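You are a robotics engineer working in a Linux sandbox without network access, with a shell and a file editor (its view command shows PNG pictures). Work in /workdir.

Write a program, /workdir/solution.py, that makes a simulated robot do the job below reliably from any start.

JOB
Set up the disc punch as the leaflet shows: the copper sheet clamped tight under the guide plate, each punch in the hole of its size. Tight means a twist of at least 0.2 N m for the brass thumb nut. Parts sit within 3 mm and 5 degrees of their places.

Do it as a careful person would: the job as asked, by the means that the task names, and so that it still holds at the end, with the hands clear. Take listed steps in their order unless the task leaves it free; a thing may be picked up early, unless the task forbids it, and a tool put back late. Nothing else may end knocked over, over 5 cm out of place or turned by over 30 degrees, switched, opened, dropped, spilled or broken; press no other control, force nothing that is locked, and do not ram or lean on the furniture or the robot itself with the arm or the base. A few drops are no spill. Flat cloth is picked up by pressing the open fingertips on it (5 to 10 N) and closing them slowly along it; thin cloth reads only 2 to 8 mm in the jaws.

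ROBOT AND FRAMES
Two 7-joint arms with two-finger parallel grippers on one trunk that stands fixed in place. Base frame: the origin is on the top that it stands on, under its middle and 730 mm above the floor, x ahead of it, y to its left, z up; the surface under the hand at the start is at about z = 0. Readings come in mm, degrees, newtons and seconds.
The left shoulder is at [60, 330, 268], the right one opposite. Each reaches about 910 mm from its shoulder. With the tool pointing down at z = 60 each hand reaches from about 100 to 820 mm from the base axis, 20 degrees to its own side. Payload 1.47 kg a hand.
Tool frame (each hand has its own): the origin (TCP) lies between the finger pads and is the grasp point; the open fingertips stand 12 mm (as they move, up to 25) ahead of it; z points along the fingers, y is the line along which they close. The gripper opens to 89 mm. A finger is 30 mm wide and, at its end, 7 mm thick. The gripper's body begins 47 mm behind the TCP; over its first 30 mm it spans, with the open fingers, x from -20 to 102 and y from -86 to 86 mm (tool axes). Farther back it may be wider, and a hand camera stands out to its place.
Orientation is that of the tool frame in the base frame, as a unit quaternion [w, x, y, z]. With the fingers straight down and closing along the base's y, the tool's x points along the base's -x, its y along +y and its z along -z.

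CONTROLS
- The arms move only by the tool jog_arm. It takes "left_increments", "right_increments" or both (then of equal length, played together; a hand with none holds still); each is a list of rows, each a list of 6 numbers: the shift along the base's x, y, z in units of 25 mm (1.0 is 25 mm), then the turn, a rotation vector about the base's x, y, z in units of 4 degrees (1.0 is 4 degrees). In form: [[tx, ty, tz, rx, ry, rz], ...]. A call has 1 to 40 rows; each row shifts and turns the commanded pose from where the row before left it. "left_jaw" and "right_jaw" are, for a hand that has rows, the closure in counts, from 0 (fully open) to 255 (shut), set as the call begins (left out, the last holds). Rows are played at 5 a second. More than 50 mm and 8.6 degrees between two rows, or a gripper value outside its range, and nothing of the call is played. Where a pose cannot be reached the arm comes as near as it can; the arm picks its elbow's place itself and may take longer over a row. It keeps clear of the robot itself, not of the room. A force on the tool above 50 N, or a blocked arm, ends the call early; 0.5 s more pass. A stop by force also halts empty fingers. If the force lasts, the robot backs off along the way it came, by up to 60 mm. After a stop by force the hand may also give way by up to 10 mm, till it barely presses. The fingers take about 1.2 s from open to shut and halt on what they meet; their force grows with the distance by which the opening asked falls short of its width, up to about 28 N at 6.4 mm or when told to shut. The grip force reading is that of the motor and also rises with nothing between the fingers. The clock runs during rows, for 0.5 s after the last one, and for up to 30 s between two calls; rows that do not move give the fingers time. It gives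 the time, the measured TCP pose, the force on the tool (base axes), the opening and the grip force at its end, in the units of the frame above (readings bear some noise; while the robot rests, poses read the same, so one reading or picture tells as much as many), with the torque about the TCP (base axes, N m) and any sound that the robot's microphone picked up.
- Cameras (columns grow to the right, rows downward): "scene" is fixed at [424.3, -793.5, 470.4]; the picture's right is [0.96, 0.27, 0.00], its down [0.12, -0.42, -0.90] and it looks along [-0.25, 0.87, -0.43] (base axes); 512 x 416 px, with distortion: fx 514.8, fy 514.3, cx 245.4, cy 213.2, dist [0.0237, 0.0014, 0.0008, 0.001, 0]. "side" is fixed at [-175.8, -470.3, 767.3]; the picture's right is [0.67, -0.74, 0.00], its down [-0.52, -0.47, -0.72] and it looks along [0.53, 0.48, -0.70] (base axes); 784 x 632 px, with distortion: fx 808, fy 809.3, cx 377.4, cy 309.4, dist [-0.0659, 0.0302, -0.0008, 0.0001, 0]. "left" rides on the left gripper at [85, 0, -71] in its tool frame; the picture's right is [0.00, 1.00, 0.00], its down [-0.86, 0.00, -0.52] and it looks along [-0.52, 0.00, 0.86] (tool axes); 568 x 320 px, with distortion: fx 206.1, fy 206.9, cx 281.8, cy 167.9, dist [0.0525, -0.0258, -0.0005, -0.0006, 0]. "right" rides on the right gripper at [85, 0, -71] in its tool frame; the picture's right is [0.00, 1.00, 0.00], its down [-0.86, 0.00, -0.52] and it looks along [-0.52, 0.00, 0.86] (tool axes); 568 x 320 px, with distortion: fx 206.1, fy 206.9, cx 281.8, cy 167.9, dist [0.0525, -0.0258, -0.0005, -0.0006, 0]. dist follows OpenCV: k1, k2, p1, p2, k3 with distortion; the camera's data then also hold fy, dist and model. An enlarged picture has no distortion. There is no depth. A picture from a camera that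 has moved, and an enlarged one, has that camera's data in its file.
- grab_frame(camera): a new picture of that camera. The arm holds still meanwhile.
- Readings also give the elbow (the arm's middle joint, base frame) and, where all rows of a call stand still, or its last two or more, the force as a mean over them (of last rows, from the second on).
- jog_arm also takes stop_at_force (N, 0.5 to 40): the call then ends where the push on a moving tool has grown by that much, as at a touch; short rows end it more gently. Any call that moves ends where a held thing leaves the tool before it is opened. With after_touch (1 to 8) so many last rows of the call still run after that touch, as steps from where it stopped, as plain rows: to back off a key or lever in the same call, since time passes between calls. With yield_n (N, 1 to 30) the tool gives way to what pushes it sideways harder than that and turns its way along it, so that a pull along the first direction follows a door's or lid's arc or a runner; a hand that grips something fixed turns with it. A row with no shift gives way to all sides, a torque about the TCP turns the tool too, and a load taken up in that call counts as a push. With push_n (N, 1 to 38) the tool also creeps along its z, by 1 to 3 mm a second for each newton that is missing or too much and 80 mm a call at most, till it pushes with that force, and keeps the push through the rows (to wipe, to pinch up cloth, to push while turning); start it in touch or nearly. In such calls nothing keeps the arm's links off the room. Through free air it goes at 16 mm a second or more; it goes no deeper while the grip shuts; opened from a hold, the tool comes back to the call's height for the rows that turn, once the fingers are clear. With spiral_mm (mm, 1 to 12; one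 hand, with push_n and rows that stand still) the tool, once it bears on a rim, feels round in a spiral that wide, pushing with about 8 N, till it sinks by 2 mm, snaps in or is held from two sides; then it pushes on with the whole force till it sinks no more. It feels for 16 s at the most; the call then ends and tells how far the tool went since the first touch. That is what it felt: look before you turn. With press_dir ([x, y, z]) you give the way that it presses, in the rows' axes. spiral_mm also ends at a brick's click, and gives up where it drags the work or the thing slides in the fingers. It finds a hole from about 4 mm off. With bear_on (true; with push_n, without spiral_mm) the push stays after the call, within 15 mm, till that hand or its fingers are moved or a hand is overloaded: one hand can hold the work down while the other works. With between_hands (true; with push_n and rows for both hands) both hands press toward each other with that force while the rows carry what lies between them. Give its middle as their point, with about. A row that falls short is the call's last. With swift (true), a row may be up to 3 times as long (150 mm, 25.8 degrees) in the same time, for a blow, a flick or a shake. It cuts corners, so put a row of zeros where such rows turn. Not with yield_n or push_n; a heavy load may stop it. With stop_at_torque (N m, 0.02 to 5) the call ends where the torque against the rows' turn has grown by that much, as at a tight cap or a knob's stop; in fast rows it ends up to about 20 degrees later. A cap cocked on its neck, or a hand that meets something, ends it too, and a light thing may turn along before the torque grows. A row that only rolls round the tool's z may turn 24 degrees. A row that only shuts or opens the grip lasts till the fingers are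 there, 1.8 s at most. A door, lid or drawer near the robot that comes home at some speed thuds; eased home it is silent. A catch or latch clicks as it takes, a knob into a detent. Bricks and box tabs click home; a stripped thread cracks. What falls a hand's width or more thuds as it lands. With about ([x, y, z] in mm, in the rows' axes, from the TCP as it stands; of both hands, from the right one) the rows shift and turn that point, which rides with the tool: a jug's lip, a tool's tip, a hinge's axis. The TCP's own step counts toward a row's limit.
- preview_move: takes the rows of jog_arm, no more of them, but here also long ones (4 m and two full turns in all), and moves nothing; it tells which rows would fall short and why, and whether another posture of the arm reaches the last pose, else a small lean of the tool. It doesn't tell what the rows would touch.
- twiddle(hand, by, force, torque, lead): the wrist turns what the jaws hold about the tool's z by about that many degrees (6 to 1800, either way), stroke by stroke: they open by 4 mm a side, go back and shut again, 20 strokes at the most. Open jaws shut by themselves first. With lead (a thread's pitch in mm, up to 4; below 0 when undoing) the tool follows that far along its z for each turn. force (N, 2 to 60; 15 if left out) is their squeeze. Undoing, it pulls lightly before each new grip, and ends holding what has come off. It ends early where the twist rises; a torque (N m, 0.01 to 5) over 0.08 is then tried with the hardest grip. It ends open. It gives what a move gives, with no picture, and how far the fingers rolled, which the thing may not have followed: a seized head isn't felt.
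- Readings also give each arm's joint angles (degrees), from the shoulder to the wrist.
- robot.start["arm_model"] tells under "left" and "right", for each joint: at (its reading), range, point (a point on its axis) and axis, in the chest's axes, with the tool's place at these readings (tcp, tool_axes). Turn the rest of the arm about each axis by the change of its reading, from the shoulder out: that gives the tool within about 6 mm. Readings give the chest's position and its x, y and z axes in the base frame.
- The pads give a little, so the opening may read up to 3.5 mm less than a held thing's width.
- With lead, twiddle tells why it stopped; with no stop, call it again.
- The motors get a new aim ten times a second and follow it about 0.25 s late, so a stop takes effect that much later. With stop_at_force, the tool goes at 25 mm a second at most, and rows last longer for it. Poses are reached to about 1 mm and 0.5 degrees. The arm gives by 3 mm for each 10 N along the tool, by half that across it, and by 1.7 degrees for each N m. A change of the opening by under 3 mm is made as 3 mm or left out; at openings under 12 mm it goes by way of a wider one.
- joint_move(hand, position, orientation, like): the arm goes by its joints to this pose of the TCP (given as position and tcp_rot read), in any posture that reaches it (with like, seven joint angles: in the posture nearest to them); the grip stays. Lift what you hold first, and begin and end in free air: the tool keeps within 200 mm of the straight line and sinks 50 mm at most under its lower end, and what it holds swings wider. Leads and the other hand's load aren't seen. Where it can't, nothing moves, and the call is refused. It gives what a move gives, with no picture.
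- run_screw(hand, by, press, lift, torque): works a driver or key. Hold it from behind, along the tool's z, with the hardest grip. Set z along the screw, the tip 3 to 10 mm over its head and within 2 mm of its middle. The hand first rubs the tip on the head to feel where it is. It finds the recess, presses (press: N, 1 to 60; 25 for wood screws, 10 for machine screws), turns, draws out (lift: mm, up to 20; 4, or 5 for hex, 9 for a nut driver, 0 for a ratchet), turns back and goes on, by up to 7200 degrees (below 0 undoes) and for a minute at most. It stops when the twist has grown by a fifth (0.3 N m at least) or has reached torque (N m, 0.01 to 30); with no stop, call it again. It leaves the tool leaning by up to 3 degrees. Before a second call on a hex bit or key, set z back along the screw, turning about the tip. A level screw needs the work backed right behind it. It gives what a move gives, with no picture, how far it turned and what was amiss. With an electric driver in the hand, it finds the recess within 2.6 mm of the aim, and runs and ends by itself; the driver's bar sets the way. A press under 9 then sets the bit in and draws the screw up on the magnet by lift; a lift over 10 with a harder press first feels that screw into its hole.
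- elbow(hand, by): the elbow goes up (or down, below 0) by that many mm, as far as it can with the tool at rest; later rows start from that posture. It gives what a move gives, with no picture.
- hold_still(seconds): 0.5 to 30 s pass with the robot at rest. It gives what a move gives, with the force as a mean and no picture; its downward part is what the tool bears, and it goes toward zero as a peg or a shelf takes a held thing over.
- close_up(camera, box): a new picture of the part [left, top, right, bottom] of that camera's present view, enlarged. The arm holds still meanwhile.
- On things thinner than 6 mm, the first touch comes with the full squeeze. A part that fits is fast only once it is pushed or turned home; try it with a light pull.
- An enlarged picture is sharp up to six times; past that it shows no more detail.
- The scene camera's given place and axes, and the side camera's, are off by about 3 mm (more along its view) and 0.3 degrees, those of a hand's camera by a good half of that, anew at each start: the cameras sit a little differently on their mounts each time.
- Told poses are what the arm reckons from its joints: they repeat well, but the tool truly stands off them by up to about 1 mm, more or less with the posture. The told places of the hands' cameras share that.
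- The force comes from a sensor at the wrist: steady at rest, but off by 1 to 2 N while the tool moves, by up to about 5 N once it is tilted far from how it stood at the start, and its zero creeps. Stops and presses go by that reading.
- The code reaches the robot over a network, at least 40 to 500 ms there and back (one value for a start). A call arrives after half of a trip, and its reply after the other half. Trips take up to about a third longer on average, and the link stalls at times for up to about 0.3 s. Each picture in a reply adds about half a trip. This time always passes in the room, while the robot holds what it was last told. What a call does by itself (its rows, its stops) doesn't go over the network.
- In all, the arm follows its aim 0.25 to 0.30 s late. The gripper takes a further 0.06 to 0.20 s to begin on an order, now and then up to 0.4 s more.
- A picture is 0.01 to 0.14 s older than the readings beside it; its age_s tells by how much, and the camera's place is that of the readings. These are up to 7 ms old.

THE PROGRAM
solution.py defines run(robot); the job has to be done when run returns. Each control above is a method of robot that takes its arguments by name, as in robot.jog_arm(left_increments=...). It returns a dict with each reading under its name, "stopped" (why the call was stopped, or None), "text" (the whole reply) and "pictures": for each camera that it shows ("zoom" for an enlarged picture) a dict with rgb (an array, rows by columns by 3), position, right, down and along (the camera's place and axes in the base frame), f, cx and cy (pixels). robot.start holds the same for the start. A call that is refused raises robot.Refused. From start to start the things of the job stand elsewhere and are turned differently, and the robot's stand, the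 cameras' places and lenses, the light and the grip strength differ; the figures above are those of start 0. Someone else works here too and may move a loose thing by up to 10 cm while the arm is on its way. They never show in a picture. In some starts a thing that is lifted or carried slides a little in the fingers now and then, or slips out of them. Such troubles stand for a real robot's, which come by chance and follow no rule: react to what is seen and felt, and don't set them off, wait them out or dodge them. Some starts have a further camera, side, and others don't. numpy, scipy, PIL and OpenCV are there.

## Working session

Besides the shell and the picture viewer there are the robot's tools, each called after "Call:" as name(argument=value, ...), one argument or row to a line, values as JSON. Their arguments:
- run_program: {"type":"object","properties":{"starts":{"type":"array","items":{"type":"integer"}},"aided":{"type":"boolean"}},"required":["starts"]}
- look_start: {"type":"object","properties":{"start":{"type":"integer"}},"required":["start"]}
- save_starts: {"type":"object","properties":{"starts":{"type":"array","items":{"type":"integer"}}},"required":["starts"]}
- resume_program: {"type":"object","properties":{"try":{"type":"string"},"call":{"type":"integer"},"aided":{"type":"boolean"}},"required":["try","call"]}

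Start 0 reads:
time: 0.0
left_position: [461.7, 32.5, 269.8]
left_tcp_rot: [0.0, 0.0, 1.0, 0.0]
left_wrist_force: [0.0, 0.0, 0.0]
left_torque: [0.0, 0.0, 0.0]
left_gripper_width: 88.8
left_grip_force: 0.2
left_joint angles: [23.1, 4.6, 13.9, 104.7, -1.1, 70.8, -142.6]
left_elbow: [123.0, 289.2, 555.9]
right_position: [384.1, -258.0, 294.1]
right_tcp_rot: [0.0, 0.0, 1.0, 0.0]
right_wrist_force: [0.0, 0.0, 0.0]
right_torque: [0.0, 0.0, 0.0]
right_gripper_width: 88.8
right_grip_force: 0.2
right_joint angles: [72.8, -44.3, -43.5, 131.2, -28.9, 84.9, -138.5]
right_elbow: [42.1, -510.1, 504.1]
chest position: [0.1, 0.1, 268.1]
chest axes: [[1.0, 0.0004, 0.0], [-0.0004, 1.0, 0.0], [0.0, 0.0, 1.0]]
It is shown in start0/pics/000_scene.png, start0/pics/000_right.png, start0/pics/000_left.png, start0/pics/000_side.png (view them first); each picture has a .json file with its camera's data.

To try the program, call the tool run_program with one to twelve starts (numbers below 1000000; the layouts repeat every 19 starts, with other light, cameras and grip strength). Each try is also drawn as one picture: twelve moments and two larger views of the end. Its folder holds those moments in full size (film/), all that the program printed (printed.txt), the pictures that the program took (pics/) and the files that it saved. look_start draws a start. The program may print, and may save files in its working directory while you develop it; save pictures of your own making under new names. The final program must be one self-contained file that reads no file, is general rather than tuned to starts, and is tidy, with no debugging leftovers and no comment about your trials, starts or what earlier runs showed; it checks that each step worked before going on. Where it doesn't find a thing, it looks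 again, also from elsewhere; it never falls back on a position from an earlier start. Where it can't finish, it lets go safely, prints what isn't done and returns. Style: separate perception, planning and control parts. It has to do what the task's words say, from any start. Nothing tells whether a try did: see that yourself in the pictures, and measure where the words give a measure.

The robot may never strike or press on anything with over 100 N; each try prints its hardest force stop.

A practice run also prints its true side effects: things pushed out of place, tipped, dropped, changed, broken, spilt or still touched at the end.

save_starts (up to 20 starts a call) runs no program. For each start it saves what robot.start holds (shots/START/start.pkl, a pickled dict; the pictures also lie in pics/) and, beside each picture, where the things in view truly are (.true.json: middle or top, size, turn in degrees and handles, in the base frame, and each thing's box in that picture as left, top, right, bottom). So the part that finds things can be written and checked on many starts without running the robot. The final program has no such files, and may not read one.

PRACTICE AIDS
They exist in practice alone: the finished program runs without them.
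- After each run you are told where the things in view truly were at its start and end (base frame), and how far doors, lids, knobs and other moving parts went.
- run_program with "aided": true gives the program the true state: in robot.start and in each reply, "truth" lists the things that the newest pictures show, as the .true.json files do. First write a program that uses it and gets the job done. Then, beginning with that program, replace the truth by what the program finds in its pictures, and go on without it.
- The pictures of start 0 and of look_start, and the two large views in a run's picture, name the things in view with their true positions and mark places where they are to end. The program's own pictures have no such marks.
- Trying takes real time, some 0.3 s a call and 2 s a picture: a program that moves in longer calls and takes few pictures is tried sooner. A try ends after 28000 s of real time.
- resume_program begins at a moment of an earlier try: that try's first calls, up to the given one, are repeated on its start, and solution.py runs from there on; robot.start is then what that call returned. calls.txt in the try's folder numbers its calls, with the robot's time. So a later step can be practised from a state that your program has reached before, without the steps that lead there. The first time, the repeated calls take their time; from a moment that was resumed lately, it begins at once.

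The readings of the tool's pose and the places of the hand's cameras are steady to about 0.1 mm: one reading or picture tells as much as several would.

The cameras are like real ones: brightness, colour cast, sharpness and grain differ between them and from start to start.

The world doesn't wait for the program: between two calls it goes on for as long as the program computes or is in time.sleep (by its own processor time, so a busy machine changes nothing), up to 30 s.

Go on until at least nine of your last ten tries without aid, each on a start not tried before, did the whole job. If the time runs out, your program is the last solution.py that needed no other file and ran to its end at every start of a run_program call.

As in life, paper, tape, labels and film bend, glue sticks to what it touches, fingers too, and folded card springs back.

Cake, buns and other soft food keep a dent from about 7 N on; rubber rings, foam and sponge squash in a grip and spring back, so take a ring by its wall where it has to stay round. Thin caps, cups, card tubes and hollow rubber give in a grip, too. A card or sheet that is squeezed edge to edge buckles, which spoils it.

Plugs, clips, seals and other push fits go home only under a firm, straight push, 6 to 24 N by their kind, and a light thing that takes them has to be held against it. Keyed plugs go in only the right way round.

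```bash
cd /workdir && ls -laR . | head -50 && for f in start0/pics/*.json; do echo $f; cat $f; echo; done; nproc; free -g; python3 -V
```

```text
.:
total 16
drwxr-xr-x  4 agent agent 4096 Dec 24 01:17 .
drwxr-xr-x 22 root  root  4096 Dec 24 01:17 ..
drwxr-xr-x  2 agent agent 4096 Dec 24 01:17 pics
drwxr-xr-x  3 agent agent 4096 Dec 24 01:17 start0

./pics:
total 8
drwxr-xr-x 2 agent agent 4096 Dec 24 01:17 .
drwxr-xr-x 4 agent agent 4096 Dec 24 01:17 ..

./start0:
total 12
drwxr-xr-x 3 agent agent 4096 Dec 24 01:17 .
drwxr-xr-x 4 agent agent 4096 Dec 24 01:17 ..
drwxr-xr-x 2 agent agent 4096 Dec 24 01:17 pics

./start0/pics:
total 1644
drwxr-xr-x 2 agent agent   4096 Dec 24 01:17 .
drwxr-xr-x 3 agent agent   4096 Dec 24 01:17 ..
-rw-r--r-- 1 agent agent    270 Jan  1  1970 000_left.json
-rw-r--r-- 1 agent agent 251441 Jan  1  1970 000_left.png
-rw-r--r-- 1 agent agent    274 Jan  1  1970 000_right.json
-rw-r--r-- 1 agent agent 274708 Jan  1  1970 000_right.png
-rw-r--r-- 1 agent agent    270 Jan  1  1970 000_scene.json
-rw-r--r-- 1 agent agent 366548 Jan  1  1970 000_scene.png
-rw-r--r-- 1 agent agent    274 Jan  1  1970 000_side.json
-rw-r--r-- 1 agent agent 755610 Jan  1  1970 000_side.png
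start0/pics/000_left.json
{"position": [376.7, 31.8, 340.8], "right": [-0.0014, 1.0, 0.0003], "down": [0.8554, 0.0011, 0.5179], "along": [0.5179, 0.001, -0.8554], "f": 206.1, "cx": 281.8, "cy": 167.9, "fy": 206.9, "dist": [0.0525, -0.0258, -0.0005, -0.0006, 0], "model": "radial", "age_s": 0.052}
start0/pics/000_right.json
{"position": [299.5, -258.0, 364.5], "right": [-0.0009, 1.0, -0.0002], "down": [0.8551, 0.0008, 0.5184], "along": [0.5184, 0.0003, -0.8551], "f": 206.1, "cx": 281.8, "cy": 167.9, "fy": 206.9, "dist": [0.0525, -0.0258, -0.0005, -0.0006, 0], "model": "radial", "age_s": 0.038}
start0/pics/000_scene.json
{"position": [424.3, -793.5, 470.4], "right": [0.9617, 0.274, 0.0], "down": [0.1184, -0.4157, -0.9018], "along": [-0.2471, 0.8673, -0.4322], "f": 514.8, "cx": 245.4, "cy": 213.2, "fy": 514.3, "dist": [0.0237, 0.0014, 0.0008, 0.001, 0], "model": "radial", "age_s": 0.104}
start0/pics/000_side.json
{"position": [-175.8, -470.3, 767.3], "right": [0.6737, -0.739, 0.0], "down": [-0.5158, -0.4703, -0.7161], "along": [0.5292, 0.4824, -0.698], "f": 808.0, "cx": 377.4, "cy": 309.4, "fy": 809.3, "dist": [-0.0659, 0.0302, -0.0008, 0.0001, 0], "model": "radial", "age_s": 0.072}
2
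               total        used        free      shared  buff/cache   available
Mem:               3           0           3           0           0           3
Swap:              0           0           0
Python 3.13.15
```

View /workdir/start0/pics/000_scene.png

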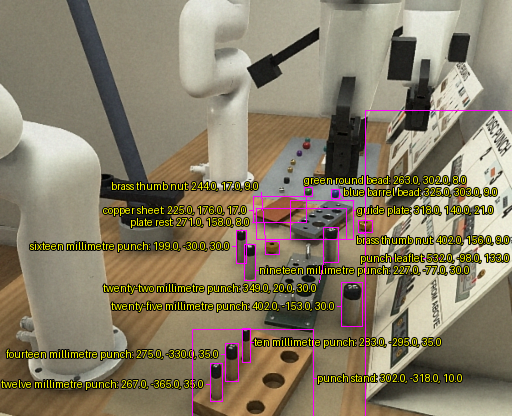

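View /workdir/start0/pics/000_right.png

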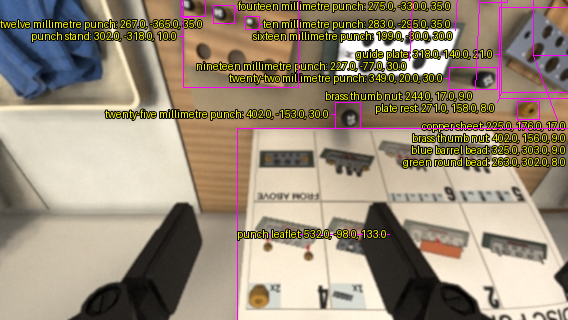

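View /workdir/start0/pics/000_left.png

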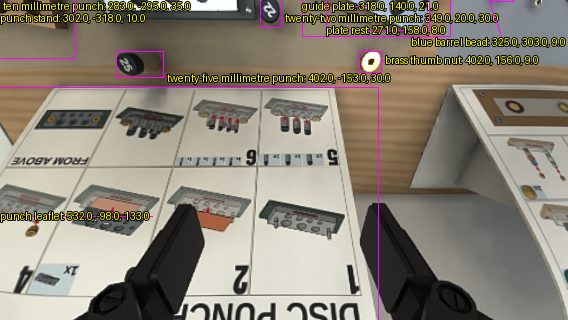

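View /workdir/start0/pics/000_side.png

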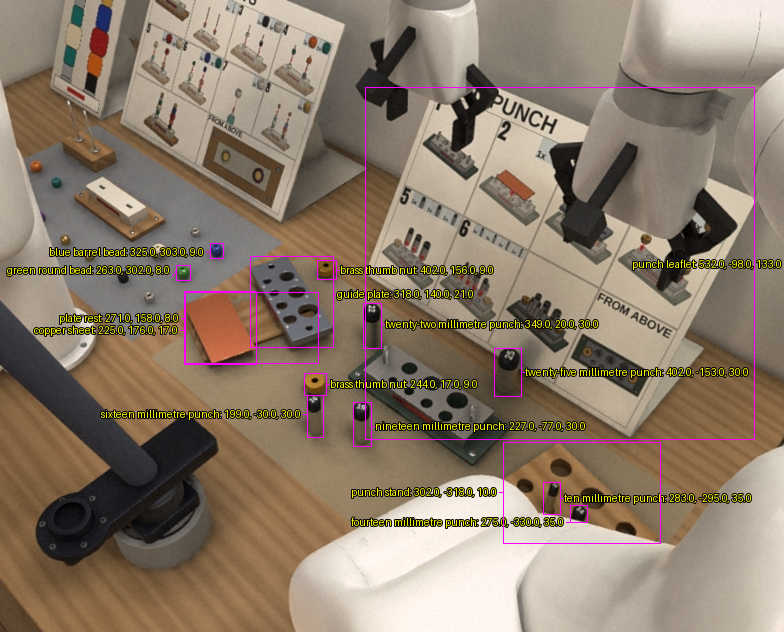

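Call:
save_starts(
  starts=[0,1,2,3,4,5,6,7,8,9,10,11,12,13,14,15,16,17,18,19],
)

```text
shots/0: start.pkl, pics/000_scene.true.json, pics/000_right.true.json, pics/000_left.true.json, pics/000_side.true.json
shots/1: start.pkl, pics/000_scene.true.json, pics/000_right.true.json, pics/000_left.true.json, pics/000_side.true.json
shots/2: start.pkl, pics/000_scene.true.json, pics/000_right.true.json, pics/000_left.true.json, pics/000_side.true.json
shots/3: start.pkl, pics/000_scene.true.json, pics/000_right.true.json, pics/000_left.true.json, pics/000_side.true.json
shots/4: start.pkl, pics/000_scene.true.json, pics/000_right.true.json, pics/000_left.true.json, pics/000_side.true.json
shots/5: start.pkl, pics/000_scene.true.json, pics/000_right.true.json, pics/000_left.true.json, pics/000_side.true.json
shots/6: start.pkl, pics/000_scene.true.json, pics/000_right.true.json, pics/000_left.true.json, pics/000_side.true.json
shots/7: start.pkl, pics/000_scene.true.json, pics/000_right.true.json, pics/000_left.true.json, pics/000_side.true.json
shots/8: start.pkl, pics/000_scene.true.json, pics/000_right.true.json, pics/000_left.true.json, pics/000_side.true.json
shots/9: start.pkl, pics/000_scene.true.json, pics/000_right.true.json, pics/000_left.true.json, pics/000_side.true.json
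shots/10: start.pkl, pics/000_scene.true.json, pics/000_right.true.json, pics/000_left.true.json, pics/000_side.true.json
shots/11: start.pkl, pics/000_scene.true.json, pics/000_right.true.json, pics/000_left.true.json, pics/000_side.true.json
shots/12: start.pkl, pics/000_scene.true.json, pics/000_right.true.json, pics/000_left.true.json, pics/000_side.true.json
shots/13: start.pkl, pics/000_scene.true.json, pics/000_right.true.json, pics/000_left.true.json, pics/000_side.true.json
shots/14: start.pkl, pics/000_scene.true.json, pics/000_right.true.json, pics/000_left.true.json, pics/000_side.true.json
shots/15: start.pkl, pics/000_scene.true.json, pics/000_right.true.json, pics/000_left.true.json, pics/000_side.true.json
shots/16: start.pkl, pics/000_scene.true.json, pics/000_right.true.json, pics/000_left.true.json, pics/000_side.true.json
shots/17: start.pkl, pics/000_scene.true.json, pics/000_right.true.json, pics/000_left.true.json, pics/000_side.true.json
shots/18: start.pkl, pics/000_scene.true.json, pics/000_right.true.json, pics/000_left.true.json, pics/000_side.true.json
shots/19: start.pkl, pics/000_scene.true.json, pics/000_right.true.json, pics/000_left.true.json, pics/000_side.true.json
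```

```bash
cd /workdir && ls shots/0 shots/0/pics; cat shots/0/pics/000_side.true.json; echo; python3 -c "
import pickle
d=pickle.load(open('shots/0/start.pkl','rb'))
for k,v in d.items():
    if k=='pictures':
        for c,p in v.items(): print(c,{a:(b if a!='rgb' else b.shape) for a,b in p.items()})
    else: print(k,repr(v))
"; pip list 2>/dev/null
```

```text
shots/0:
pics
start.pkl

shots/0/pics:
000_left.json
000_left.png
000_left.true.json
000_right.json
000_right.png
000_right.true.json
000_scene.json
000_scene.png
000_scene.true.json
000_side.json
000_side.png
000_side.true.json
{"time_s": 0.0, "things": [{"name": "copper sheet", "centre": [225.0, 176.0, 17.0], "size": [118.0, 58.0, 1.0], "yaw": -111.0, "tilt": 0, "foot_top_z": [16.0, 17.0], "box": [184, 291, 256, 364]}, {"name": "guide plate", "centre": [318.0, 140.0, 21.0], "size": [156.0, 56.0, 11.0], "yaw": -111.0, "tilt": 0, "foot_top_z": [16.0, 27.0], "box": [250, 256, 333, 347]}, {"name": "ten millimetre punch", "centre": [283.0, -295.0, 35.0], "size": [10.0, 10.0, 60.0], "yaw": -102.0, "tilt": 0, "foot_top_z": [5.0, 65.0], "box": [543, 482, 560, 514]}, {"name": "twelve millimetre punch", "centre": [267.0, -365.0, 35.0], "size": [12.0, 12.0, 60.0], "yaw": -102.0, "tilt": 0, "foot_top_z": [5.0, 65.0]}, {"name": "fourteen millimetre punch", "centre": [275.0, -330.0, 35.0], "size": [14.0, 14.0, 60.0], "yaw": -102.0, "tilt": 0, "foot_top_z": [5.0, 65.0], "box": [570, 505, 587, 522]}, {"name": "sixteen millimetre punch", "centre": [199.0, -30.0, 30.0], "size": [16.0, 16.0, 60.0], "yaw": -5.0, "tilt": 0, "foot_top_z": [0.0, 60.0], "box": [307, 395, 323, 437]}, {"name": "nineteen millimetre punch", "centre": [227.0, -77.0, 30.0], "size": [19.0, 19.0, 60.0], "yaw": -67.0, "tilt": 0, "foot_top_z": [0.0, 60.0],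 "box": [353, 402, 371, 446]}, {"name": "twenty-two millimetre punch", "centre": [349.0, 20.0, 30.0], "size": [22.0, 22.0, 60.0], "yaw": -137.0, "tilt": 0, "foot_top_z": [0.0, 60.0], "box": [363, 303, 381, 348]}, {"name": "twenty-five millimetre punch", "centre": [402.0, -153.0, 30.0], "size": [25.0, 25.0, 60.0], "yaw": 17.0, "tilt": 0, "foot_top_z": [0.0, 60.0], "box": [494, 348, 521, 396]}, {"name": "brass thumb nut", "centre": [244.0, 17.0, 9.0], "size": [26.0, 26.0, 17.0], "yaw": 138.0, "tilt": 0, "foot_top_z": [0.0, 17.0], "box": [304, 373, 326, 395]}, {"name": "brass thumb nut", "centre": [402.0, 156.0, 9.0], "size": [26.0, 26.0, 17.0], "yaw": -3.0, "tilt": 0, "foot_top_z": [0.0, 17.0], "box": [317, 260, 336, 279]}, {"name": "punch leaflet", "centre": [532.0, -98.0, 133.0], "size": [420.0, 193.0, 265.0], "yaw": -90.0, "tilt": 0, "foot_top_z": [0.0, 265.0], "box": [365, 87, 754, 439]}, {"name": "punch stand", "centre": [302.0, -318.0, 10.0], "size": [148.0, 92.0, 20.0], "yaw": -102.0, "tilt": 0, "foot_top_z": [0.0, 20.0], "box": [503, 442, 660, 543]}, {"name": "plate rest", "centre": [271.0, 158.0, 8.0], "size": [80.0, 170.0, 16.0], "yaw": -111.0, "tilt": 0, "foot_top_z": [0.0, 16.0], "box": [185, 292, 318, 363]}, {"name": "blue barrel bead", "centre": [325.0, 303.0, 9.0], "size": [18.0, 18.0, 18.0], "yaw": -90.0, "tilt": 0, "foot_top_z": [0.0, 18.0], "box": [210, 243, 223, 258]}, {"name": "green round bead", "centre": [263.0, 302.0, 8.0], "size": [19.0, 19.0, 16.0], "yaw": -90.0, "tilt": 0, "foot_top_z": [0.0, 16.0], "box": [176, 265, 190, 280]}]}
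stopped None
text 'time: 0.0\nleft_position: [461.7, 32.5, 269.8]\nleft_tcp_rot: [0.0, 0.0, 1.0, 0.0]\nleft_wrist_force: [0.0, 0.0, 0.0]\nleft_torque: [0.0, 0.0, 0.0]\nleft_gripper_width: 88.8\nleft_grip_force: 0.2\nleft_joint angles: [23.1, 4.6, 13.9, 104.7, -1.1, 70.8, -142.6]\nleft_elbow: [123.0, 289.2, 555.9]\nright_position: [384.1, -258.0, 294.1]\nright_tcp_rot: [0.0, 0.0, 1.0, 0.0]\nright_wrist_force: [0.0, 0.0, 0.0]\nright_torque: [0.0, 0.0, 0.0]\nright_gripper_width: 88.8\nright_grip_force: 0.2\nright_joint angles: [72.8, -44.3, -43.5, 131.2, -28.9, 84.9, -138.5]\nright_elbow: [42.1, -510.1, 504.1]\nchest position: [0.1, 0.1, 268.1]\nchest axes: [[1.0, 0.0004, 0.0], [-0.0004, 1.0, 0.0], [0.0, 0.0, 1.0]]'
time 0.0
left_position [461.7, 32.5, 269.8]
left_tcp_rot [0.0, 0.0, 1.0, 0.0]
left_wrist_force [0.0, 0.0, 0.0]
left_torque [0.0, 0.0, 0.0]
left_gripper_width 88.8
left_grip_force 0.2
left_joint angles [23.1, 4.6, 13.9, 104.7, -1.1, 70.8, -142.6]
left_elbow [123.0, 289.2, 555.9]
right_position [384.1, -258.0, 294.1]
right_tcp_rot [0.0, 0.0, 1.0, 0.0]
right_wrist_force [0.0, 0.0, 0.0]
right_torque [0.0, 0.0, 0.0]
right_gripper_width 88.8
right_grip_force 0.2
right_joint angles [72.8, -44.3, -43.5, 131.2, -28.9, 84.9, -138.5]
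right_elbow [42.1, -510.1, 504.1]
chest position [0.1, 0.1, 268.1]
chest axes [[1.0, 0.0004, 0.0], [-0.0004, 1.0, 0.0], [0.0, 0.0, 1.0]]
scene {'position': array([ 424.3, -793.5,  470.4]), 'right': array([0.9617, 0.274 , 0.    ]), 'down': array([ 0.1184, -0.4157, -0.9018]), 'along': array([-0.2471,  0.8673, -0.4322]), 'f': 514.8, 'cx': 245.4, 'cy': 213.2, 'fy': 514.3, 'dist': array([0.0237, 0.0014, 0.0008, 0.001 , 0.    ]), 'model': 'radial', 'age_s': 0.104, 'rgb': (416, 512, 3)}
right {'position': array([ 299.5, -258. ,  364.5]), 'right': array([-9.e-04,  1.e+00, -2.e-04]), 'down': array([8.551e-01, 8.000e-04, 5.184e-01]), 'along': array([ 5.184e-01,  3.000e-04, -8.551e-01]), 'f': 206.1, 'cx': 281.8, 'cy': 167.9, 'fy': 206.9, 'dist': array([ 0.0525, -0.0258, -0.0005, -0.0006,  0.    ]), 'model': 'radial', 'age_s': 0.038, 'rgb': (320, 568, 3)}
left {'position': array([376.7,  31.8, 340.8]), 'right': array([-1.4e-03,  1.0e+00,  3.0e-04]), 'down': array([0.8554, 0.0011, 0.5179]), 'along': array([ 0.5179,  0.001 , -0.8554]), 'f': 206.1, 'cx': 281.8, 'cy': 167.9, 'fy': 206.9, 'dist': array([ 0.0525, -0.0258, -0.0005, -0.0006,  0.    ]), 'model': 'radial', 'age_s': 0.052, 'rgb': (320, 568, 3)}
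side {'position': array([-175.8, -470.3,  767.3]), 'right': array([ 0.6737, -0.739 ,  0.    ]), 'down': array([-0.5158, -0.4703, -0.7161]), 'along': array([ 0.5292,  0.4824, -0.698 ]), 'f': 808.0, 'cx': 377.4, 'cy': 309.4, 'fy': 809.3, 'dist': array([-0.0659,  0.0302, -0.0008,  0.0001,  0.    ]), 'model': 'radial', 'age_s': 0.072, 'rgb': (632, 784, 3)}
arm_model {'left': {'at': [23.11, 4.6, 13.93, 104.71, -1.15, 70.85, -142.61], 'range': [[-175.0, 175.0], [-116.0, 118.0], [-175.0, 175.0], [-3.0, 181.0], [-175.0, 175.0], [-95.0, 178.0], [-175.0, 175.0]], 'point': [[60.0, 330.0, 0.0], [60.0, 330.0, 0.0], [81.6, 320.8, 292.1], [123.4, 289.2, 288.0], [401.6, 78.6, 248.7], [401.6, 78.6, 248.7], [461.9, 32.4, 151.7]], 'axis': [[0.0, 0.0, -1.0], [0.3925, 0.9197, 0.0], [-0.0737, 0.0315, -0.9968], [0.6017, 0.7985, -0.0193], [-0.7505, 0.5735, 0.3284], [0.6071, 0.7946, -0.0004], [0.0005, 0.0001, 1.0]], 'slides': [False, False, False, False, False, False, False], 'tcp': [461.8, 32.4, 1.9], 'tool_axes': [[-1.0, -0.0003, 0.0005], [-0.0003, 1.0, -0.0001], [-0.0005, -0.0001, -1.0]]}, 'right': {'at': [72.83, -44.34, -43.52, 131.2, -28.91, 84.87, -138.51], 'range': [[-175.0, 175.0], [-116.0, 118.0], [-175.0, 175.0], [-3.0, 181.0], [-175.0, 175.0], [-95.0, 178.0], [-175.0, 175.0]], 'point': [[60.0, -330.0, 0.0], [60.0, -330.0, 0.0], [-0.5, -525.7, 209.6], [42.1, -510.3, 236.2], [327.0, -308.4, 273.1], [327.0, -308.4, 273.1], [384.0, -258.1, 176.0]], 'axis': [[0.0, 0.0, 1.0], [-0.9554, 0.2952, 0.0], [-0.2064, -0.6678, 0.7152], [-0.5475, 0.6846, 0.4813], [0.7462, 0.6597, -0.0896], [-0.6624, 0.7492, -0.0003], [0.0, -0.0004, -1.0]], 'slides': [False, False, False, False, False, False, False], 'tcp': [384.0, -258.2, 26.2], 'tool_axes': [[-1.0, 0.0001, 0.0], [0.0001, 1.0, -0.0004], [0.0, -0.0004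, -1.0]]}}
```

```bash
cd /workdir && mkdir -p dev v && cat > dev/list_truth.py <<'E'
import pickle,json,glob,sys
for s in range(20):
    d=pickle.load(open(f'shots/{s}/start.pkl','rb'))
    print('==',s,list(d['pictures']),d['left_position'],d['right_position'],d['left_tcp_rot'],d['right_tcp_rot'],d['chest position'],d['chest axes'][0], d['pictures']['scene']['position'], d['pictures']['scene']['rgb'].shape,d['pictures']['left']['f'],d['pictures']['left']['rgb'].shape)
    T={}
    for f in glob.glob(f'shots/{s}/pics/*.true.json'):
        for t in json.load(open(f))['things']:
            T[(t['name'],tuple(t['centre']))]=t
    for k,t in sorted(T.items()):
        print('   ',t['name'],t['centre'],t['size'],t['yaw'],t['tilt'],{a:b for a,b in t.items() if a not in('name','centre','size','yaw','tilt','box','foot_top_z')})
E
python3 dev/list_truth.py | head -330; python3 -c "import cv2,scipy,numpy;print(cv2.__version__,scipy.__version__,numpy.__version__)"; python3 -c "import matplotlib"; python3 -c "import torch"; python3 -c "import sklearn"
```

```text
== 0 ['scene', 'right', 'left', 'side'] [461.7, 32.5, 269.8] [384.1, -258.0, 294.1] [0.0, 0.0, 1.0, 0.0] [0.0, 0.0, 1.0, 0.0] [0.1, 0.1, 268.1] [1.0, 0.0004, 0.0] [ 424.3 -793.5  470.4] (416, 512, 3) 206.1 (320, 568, 3)
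    blue barrel bead [325.0, 303.0, 9.0] [18.0, 18.0, 18.0] -90.0 0 {}
    brass thumb nut [244.0, 17.0, 9.0] [26.0, 26.0, 17.0] 138.0 0 {}
    brass thumb nut [402.0, 156.0, 9.0] [26.0, 26.0, 17.0] -3.0 0 {}
    copper sheet [225.0, 176.0, 17.0] [118.0, 58.0, 1.0] -111.0 0 {}
    fourteen millimetre punch [275.0, -330.0, 35.0] [14.0, 14.0, 60.0] -102.0 0 {}
    green round bead [263.0, 302.0, 8.0] [19.0, 19.0, 16.0] -90.0 0 {}
    guide plate [318.0, 140.0, 21.0] [156.0, 56.0, 11.0] -111.0 0 {}
    nineteen millimetre punch [227.0, -77.0, 30.0] [19.0, 19.0, 60.0] -67.0 0 {}
    plate rest [271.0, 158.0, 8.0] [80.0, 170.0, 16.0] -111.0 0 {}
    punch leaflet [532.0, -98.0, 133.0] [420.0, 193.0, 265.0] -90.0 0 {}
    punch stand [302.0, -318.0, 10.0] [148.0, 92.0, 20.0] -102.0 0 {}
    sixteen millimetre punch [199.0, -30.0, 30.0] [16.0, 16.0, 60.0] -5.0 0 {}
    ten millimetre punch [283.0, -295.0, 35.0] [10.0, 10.0, 60.0] -102.0 0 {}
    twelve millimetre punch [267.0, -365.0, 35.0] [12.0, 12.0, 60.0] -102.0 0 {}
    twenty-five millimetre punch [402.0, -153.0, 30.0] [25.0, 25.0, 60.0] 17.0 0 {}
    twenty-two millimetre punch [349.0, 20.0, 30.0] [22.0, 22.0, 60.0] -137.0 0 {}
== 1 ['scene', 'right', 'left', 'side'] [319.9, 26.1, 366.7] [478.7, -352.0, 277.9] [0.001, -0.001, 1.0, 0.0] [0.001, -0.001, 1.0, 0.0] [0.0, 0.1, 268.0] [1.0, 0.0004, 0.0] [476.1 725.1 502.9] (416, 512, 3) 206.1 (320, 568, 3)
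4.12.0 1.16.1 2.3.5Traceback (most recent call last):
  File "/workdir/dev/list_truth.py", line 10, in <module>
    print('   ',t['name'],t['centre'],t['size'],t['yaw'],t['tilt'],{a:b for a,b in t.items() if a not in('name','centre','size','yaw','tilt','box','foot_top_z')})
                                      ~^^^^^^^^
KeyError: 'size'
Traceback (most recent call last):
  File "<string>", line 1, in <module>
    import matplotlib
ModuleNotFoundError: No module named 'matplotlib'
Traceback (most recent call last):
  File "<string>", line 1, in <module>
    import torch
ModuleNotFoundError: No module named 'torch'
Traceback (most recent call last):
  File "<string>", line 1, in <module>
    import sklearn
ModuleNotFoundError: No module named 'sklearn'
```

```bash
cd /workdir && python3 -c "
from PIL import Image
import os
for k in range(5):
    im=Image.new('RGB',(1568,1264))
    for i in range(4):
        s=k*4+i
        a=Image.open(f'shots/{s}/pics/000_side.png'); print(s,a.size)
        im.paste(a.resize((784,632)),((i%2)*784,(i//2)*632))
    im.save(f'v/side{k}.png')
"
```

```text
0 (784, 632)
1 (784, 632)
2 (784, 632)
3 (784, 632)
4 (784, 632)
5 (784, 632)
6 (784, 632)
7 (784, 632)
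8 (784, 632)
9 (784, 632)
10 (784, 632)
11 (784, 632)
12 (784, 632)
13 (784, 632)
14 (784, 632)
15 (784, 632)
16 (784, 632)
17 (784, 632)
18 (784, 632)
19 (784, 632)
```

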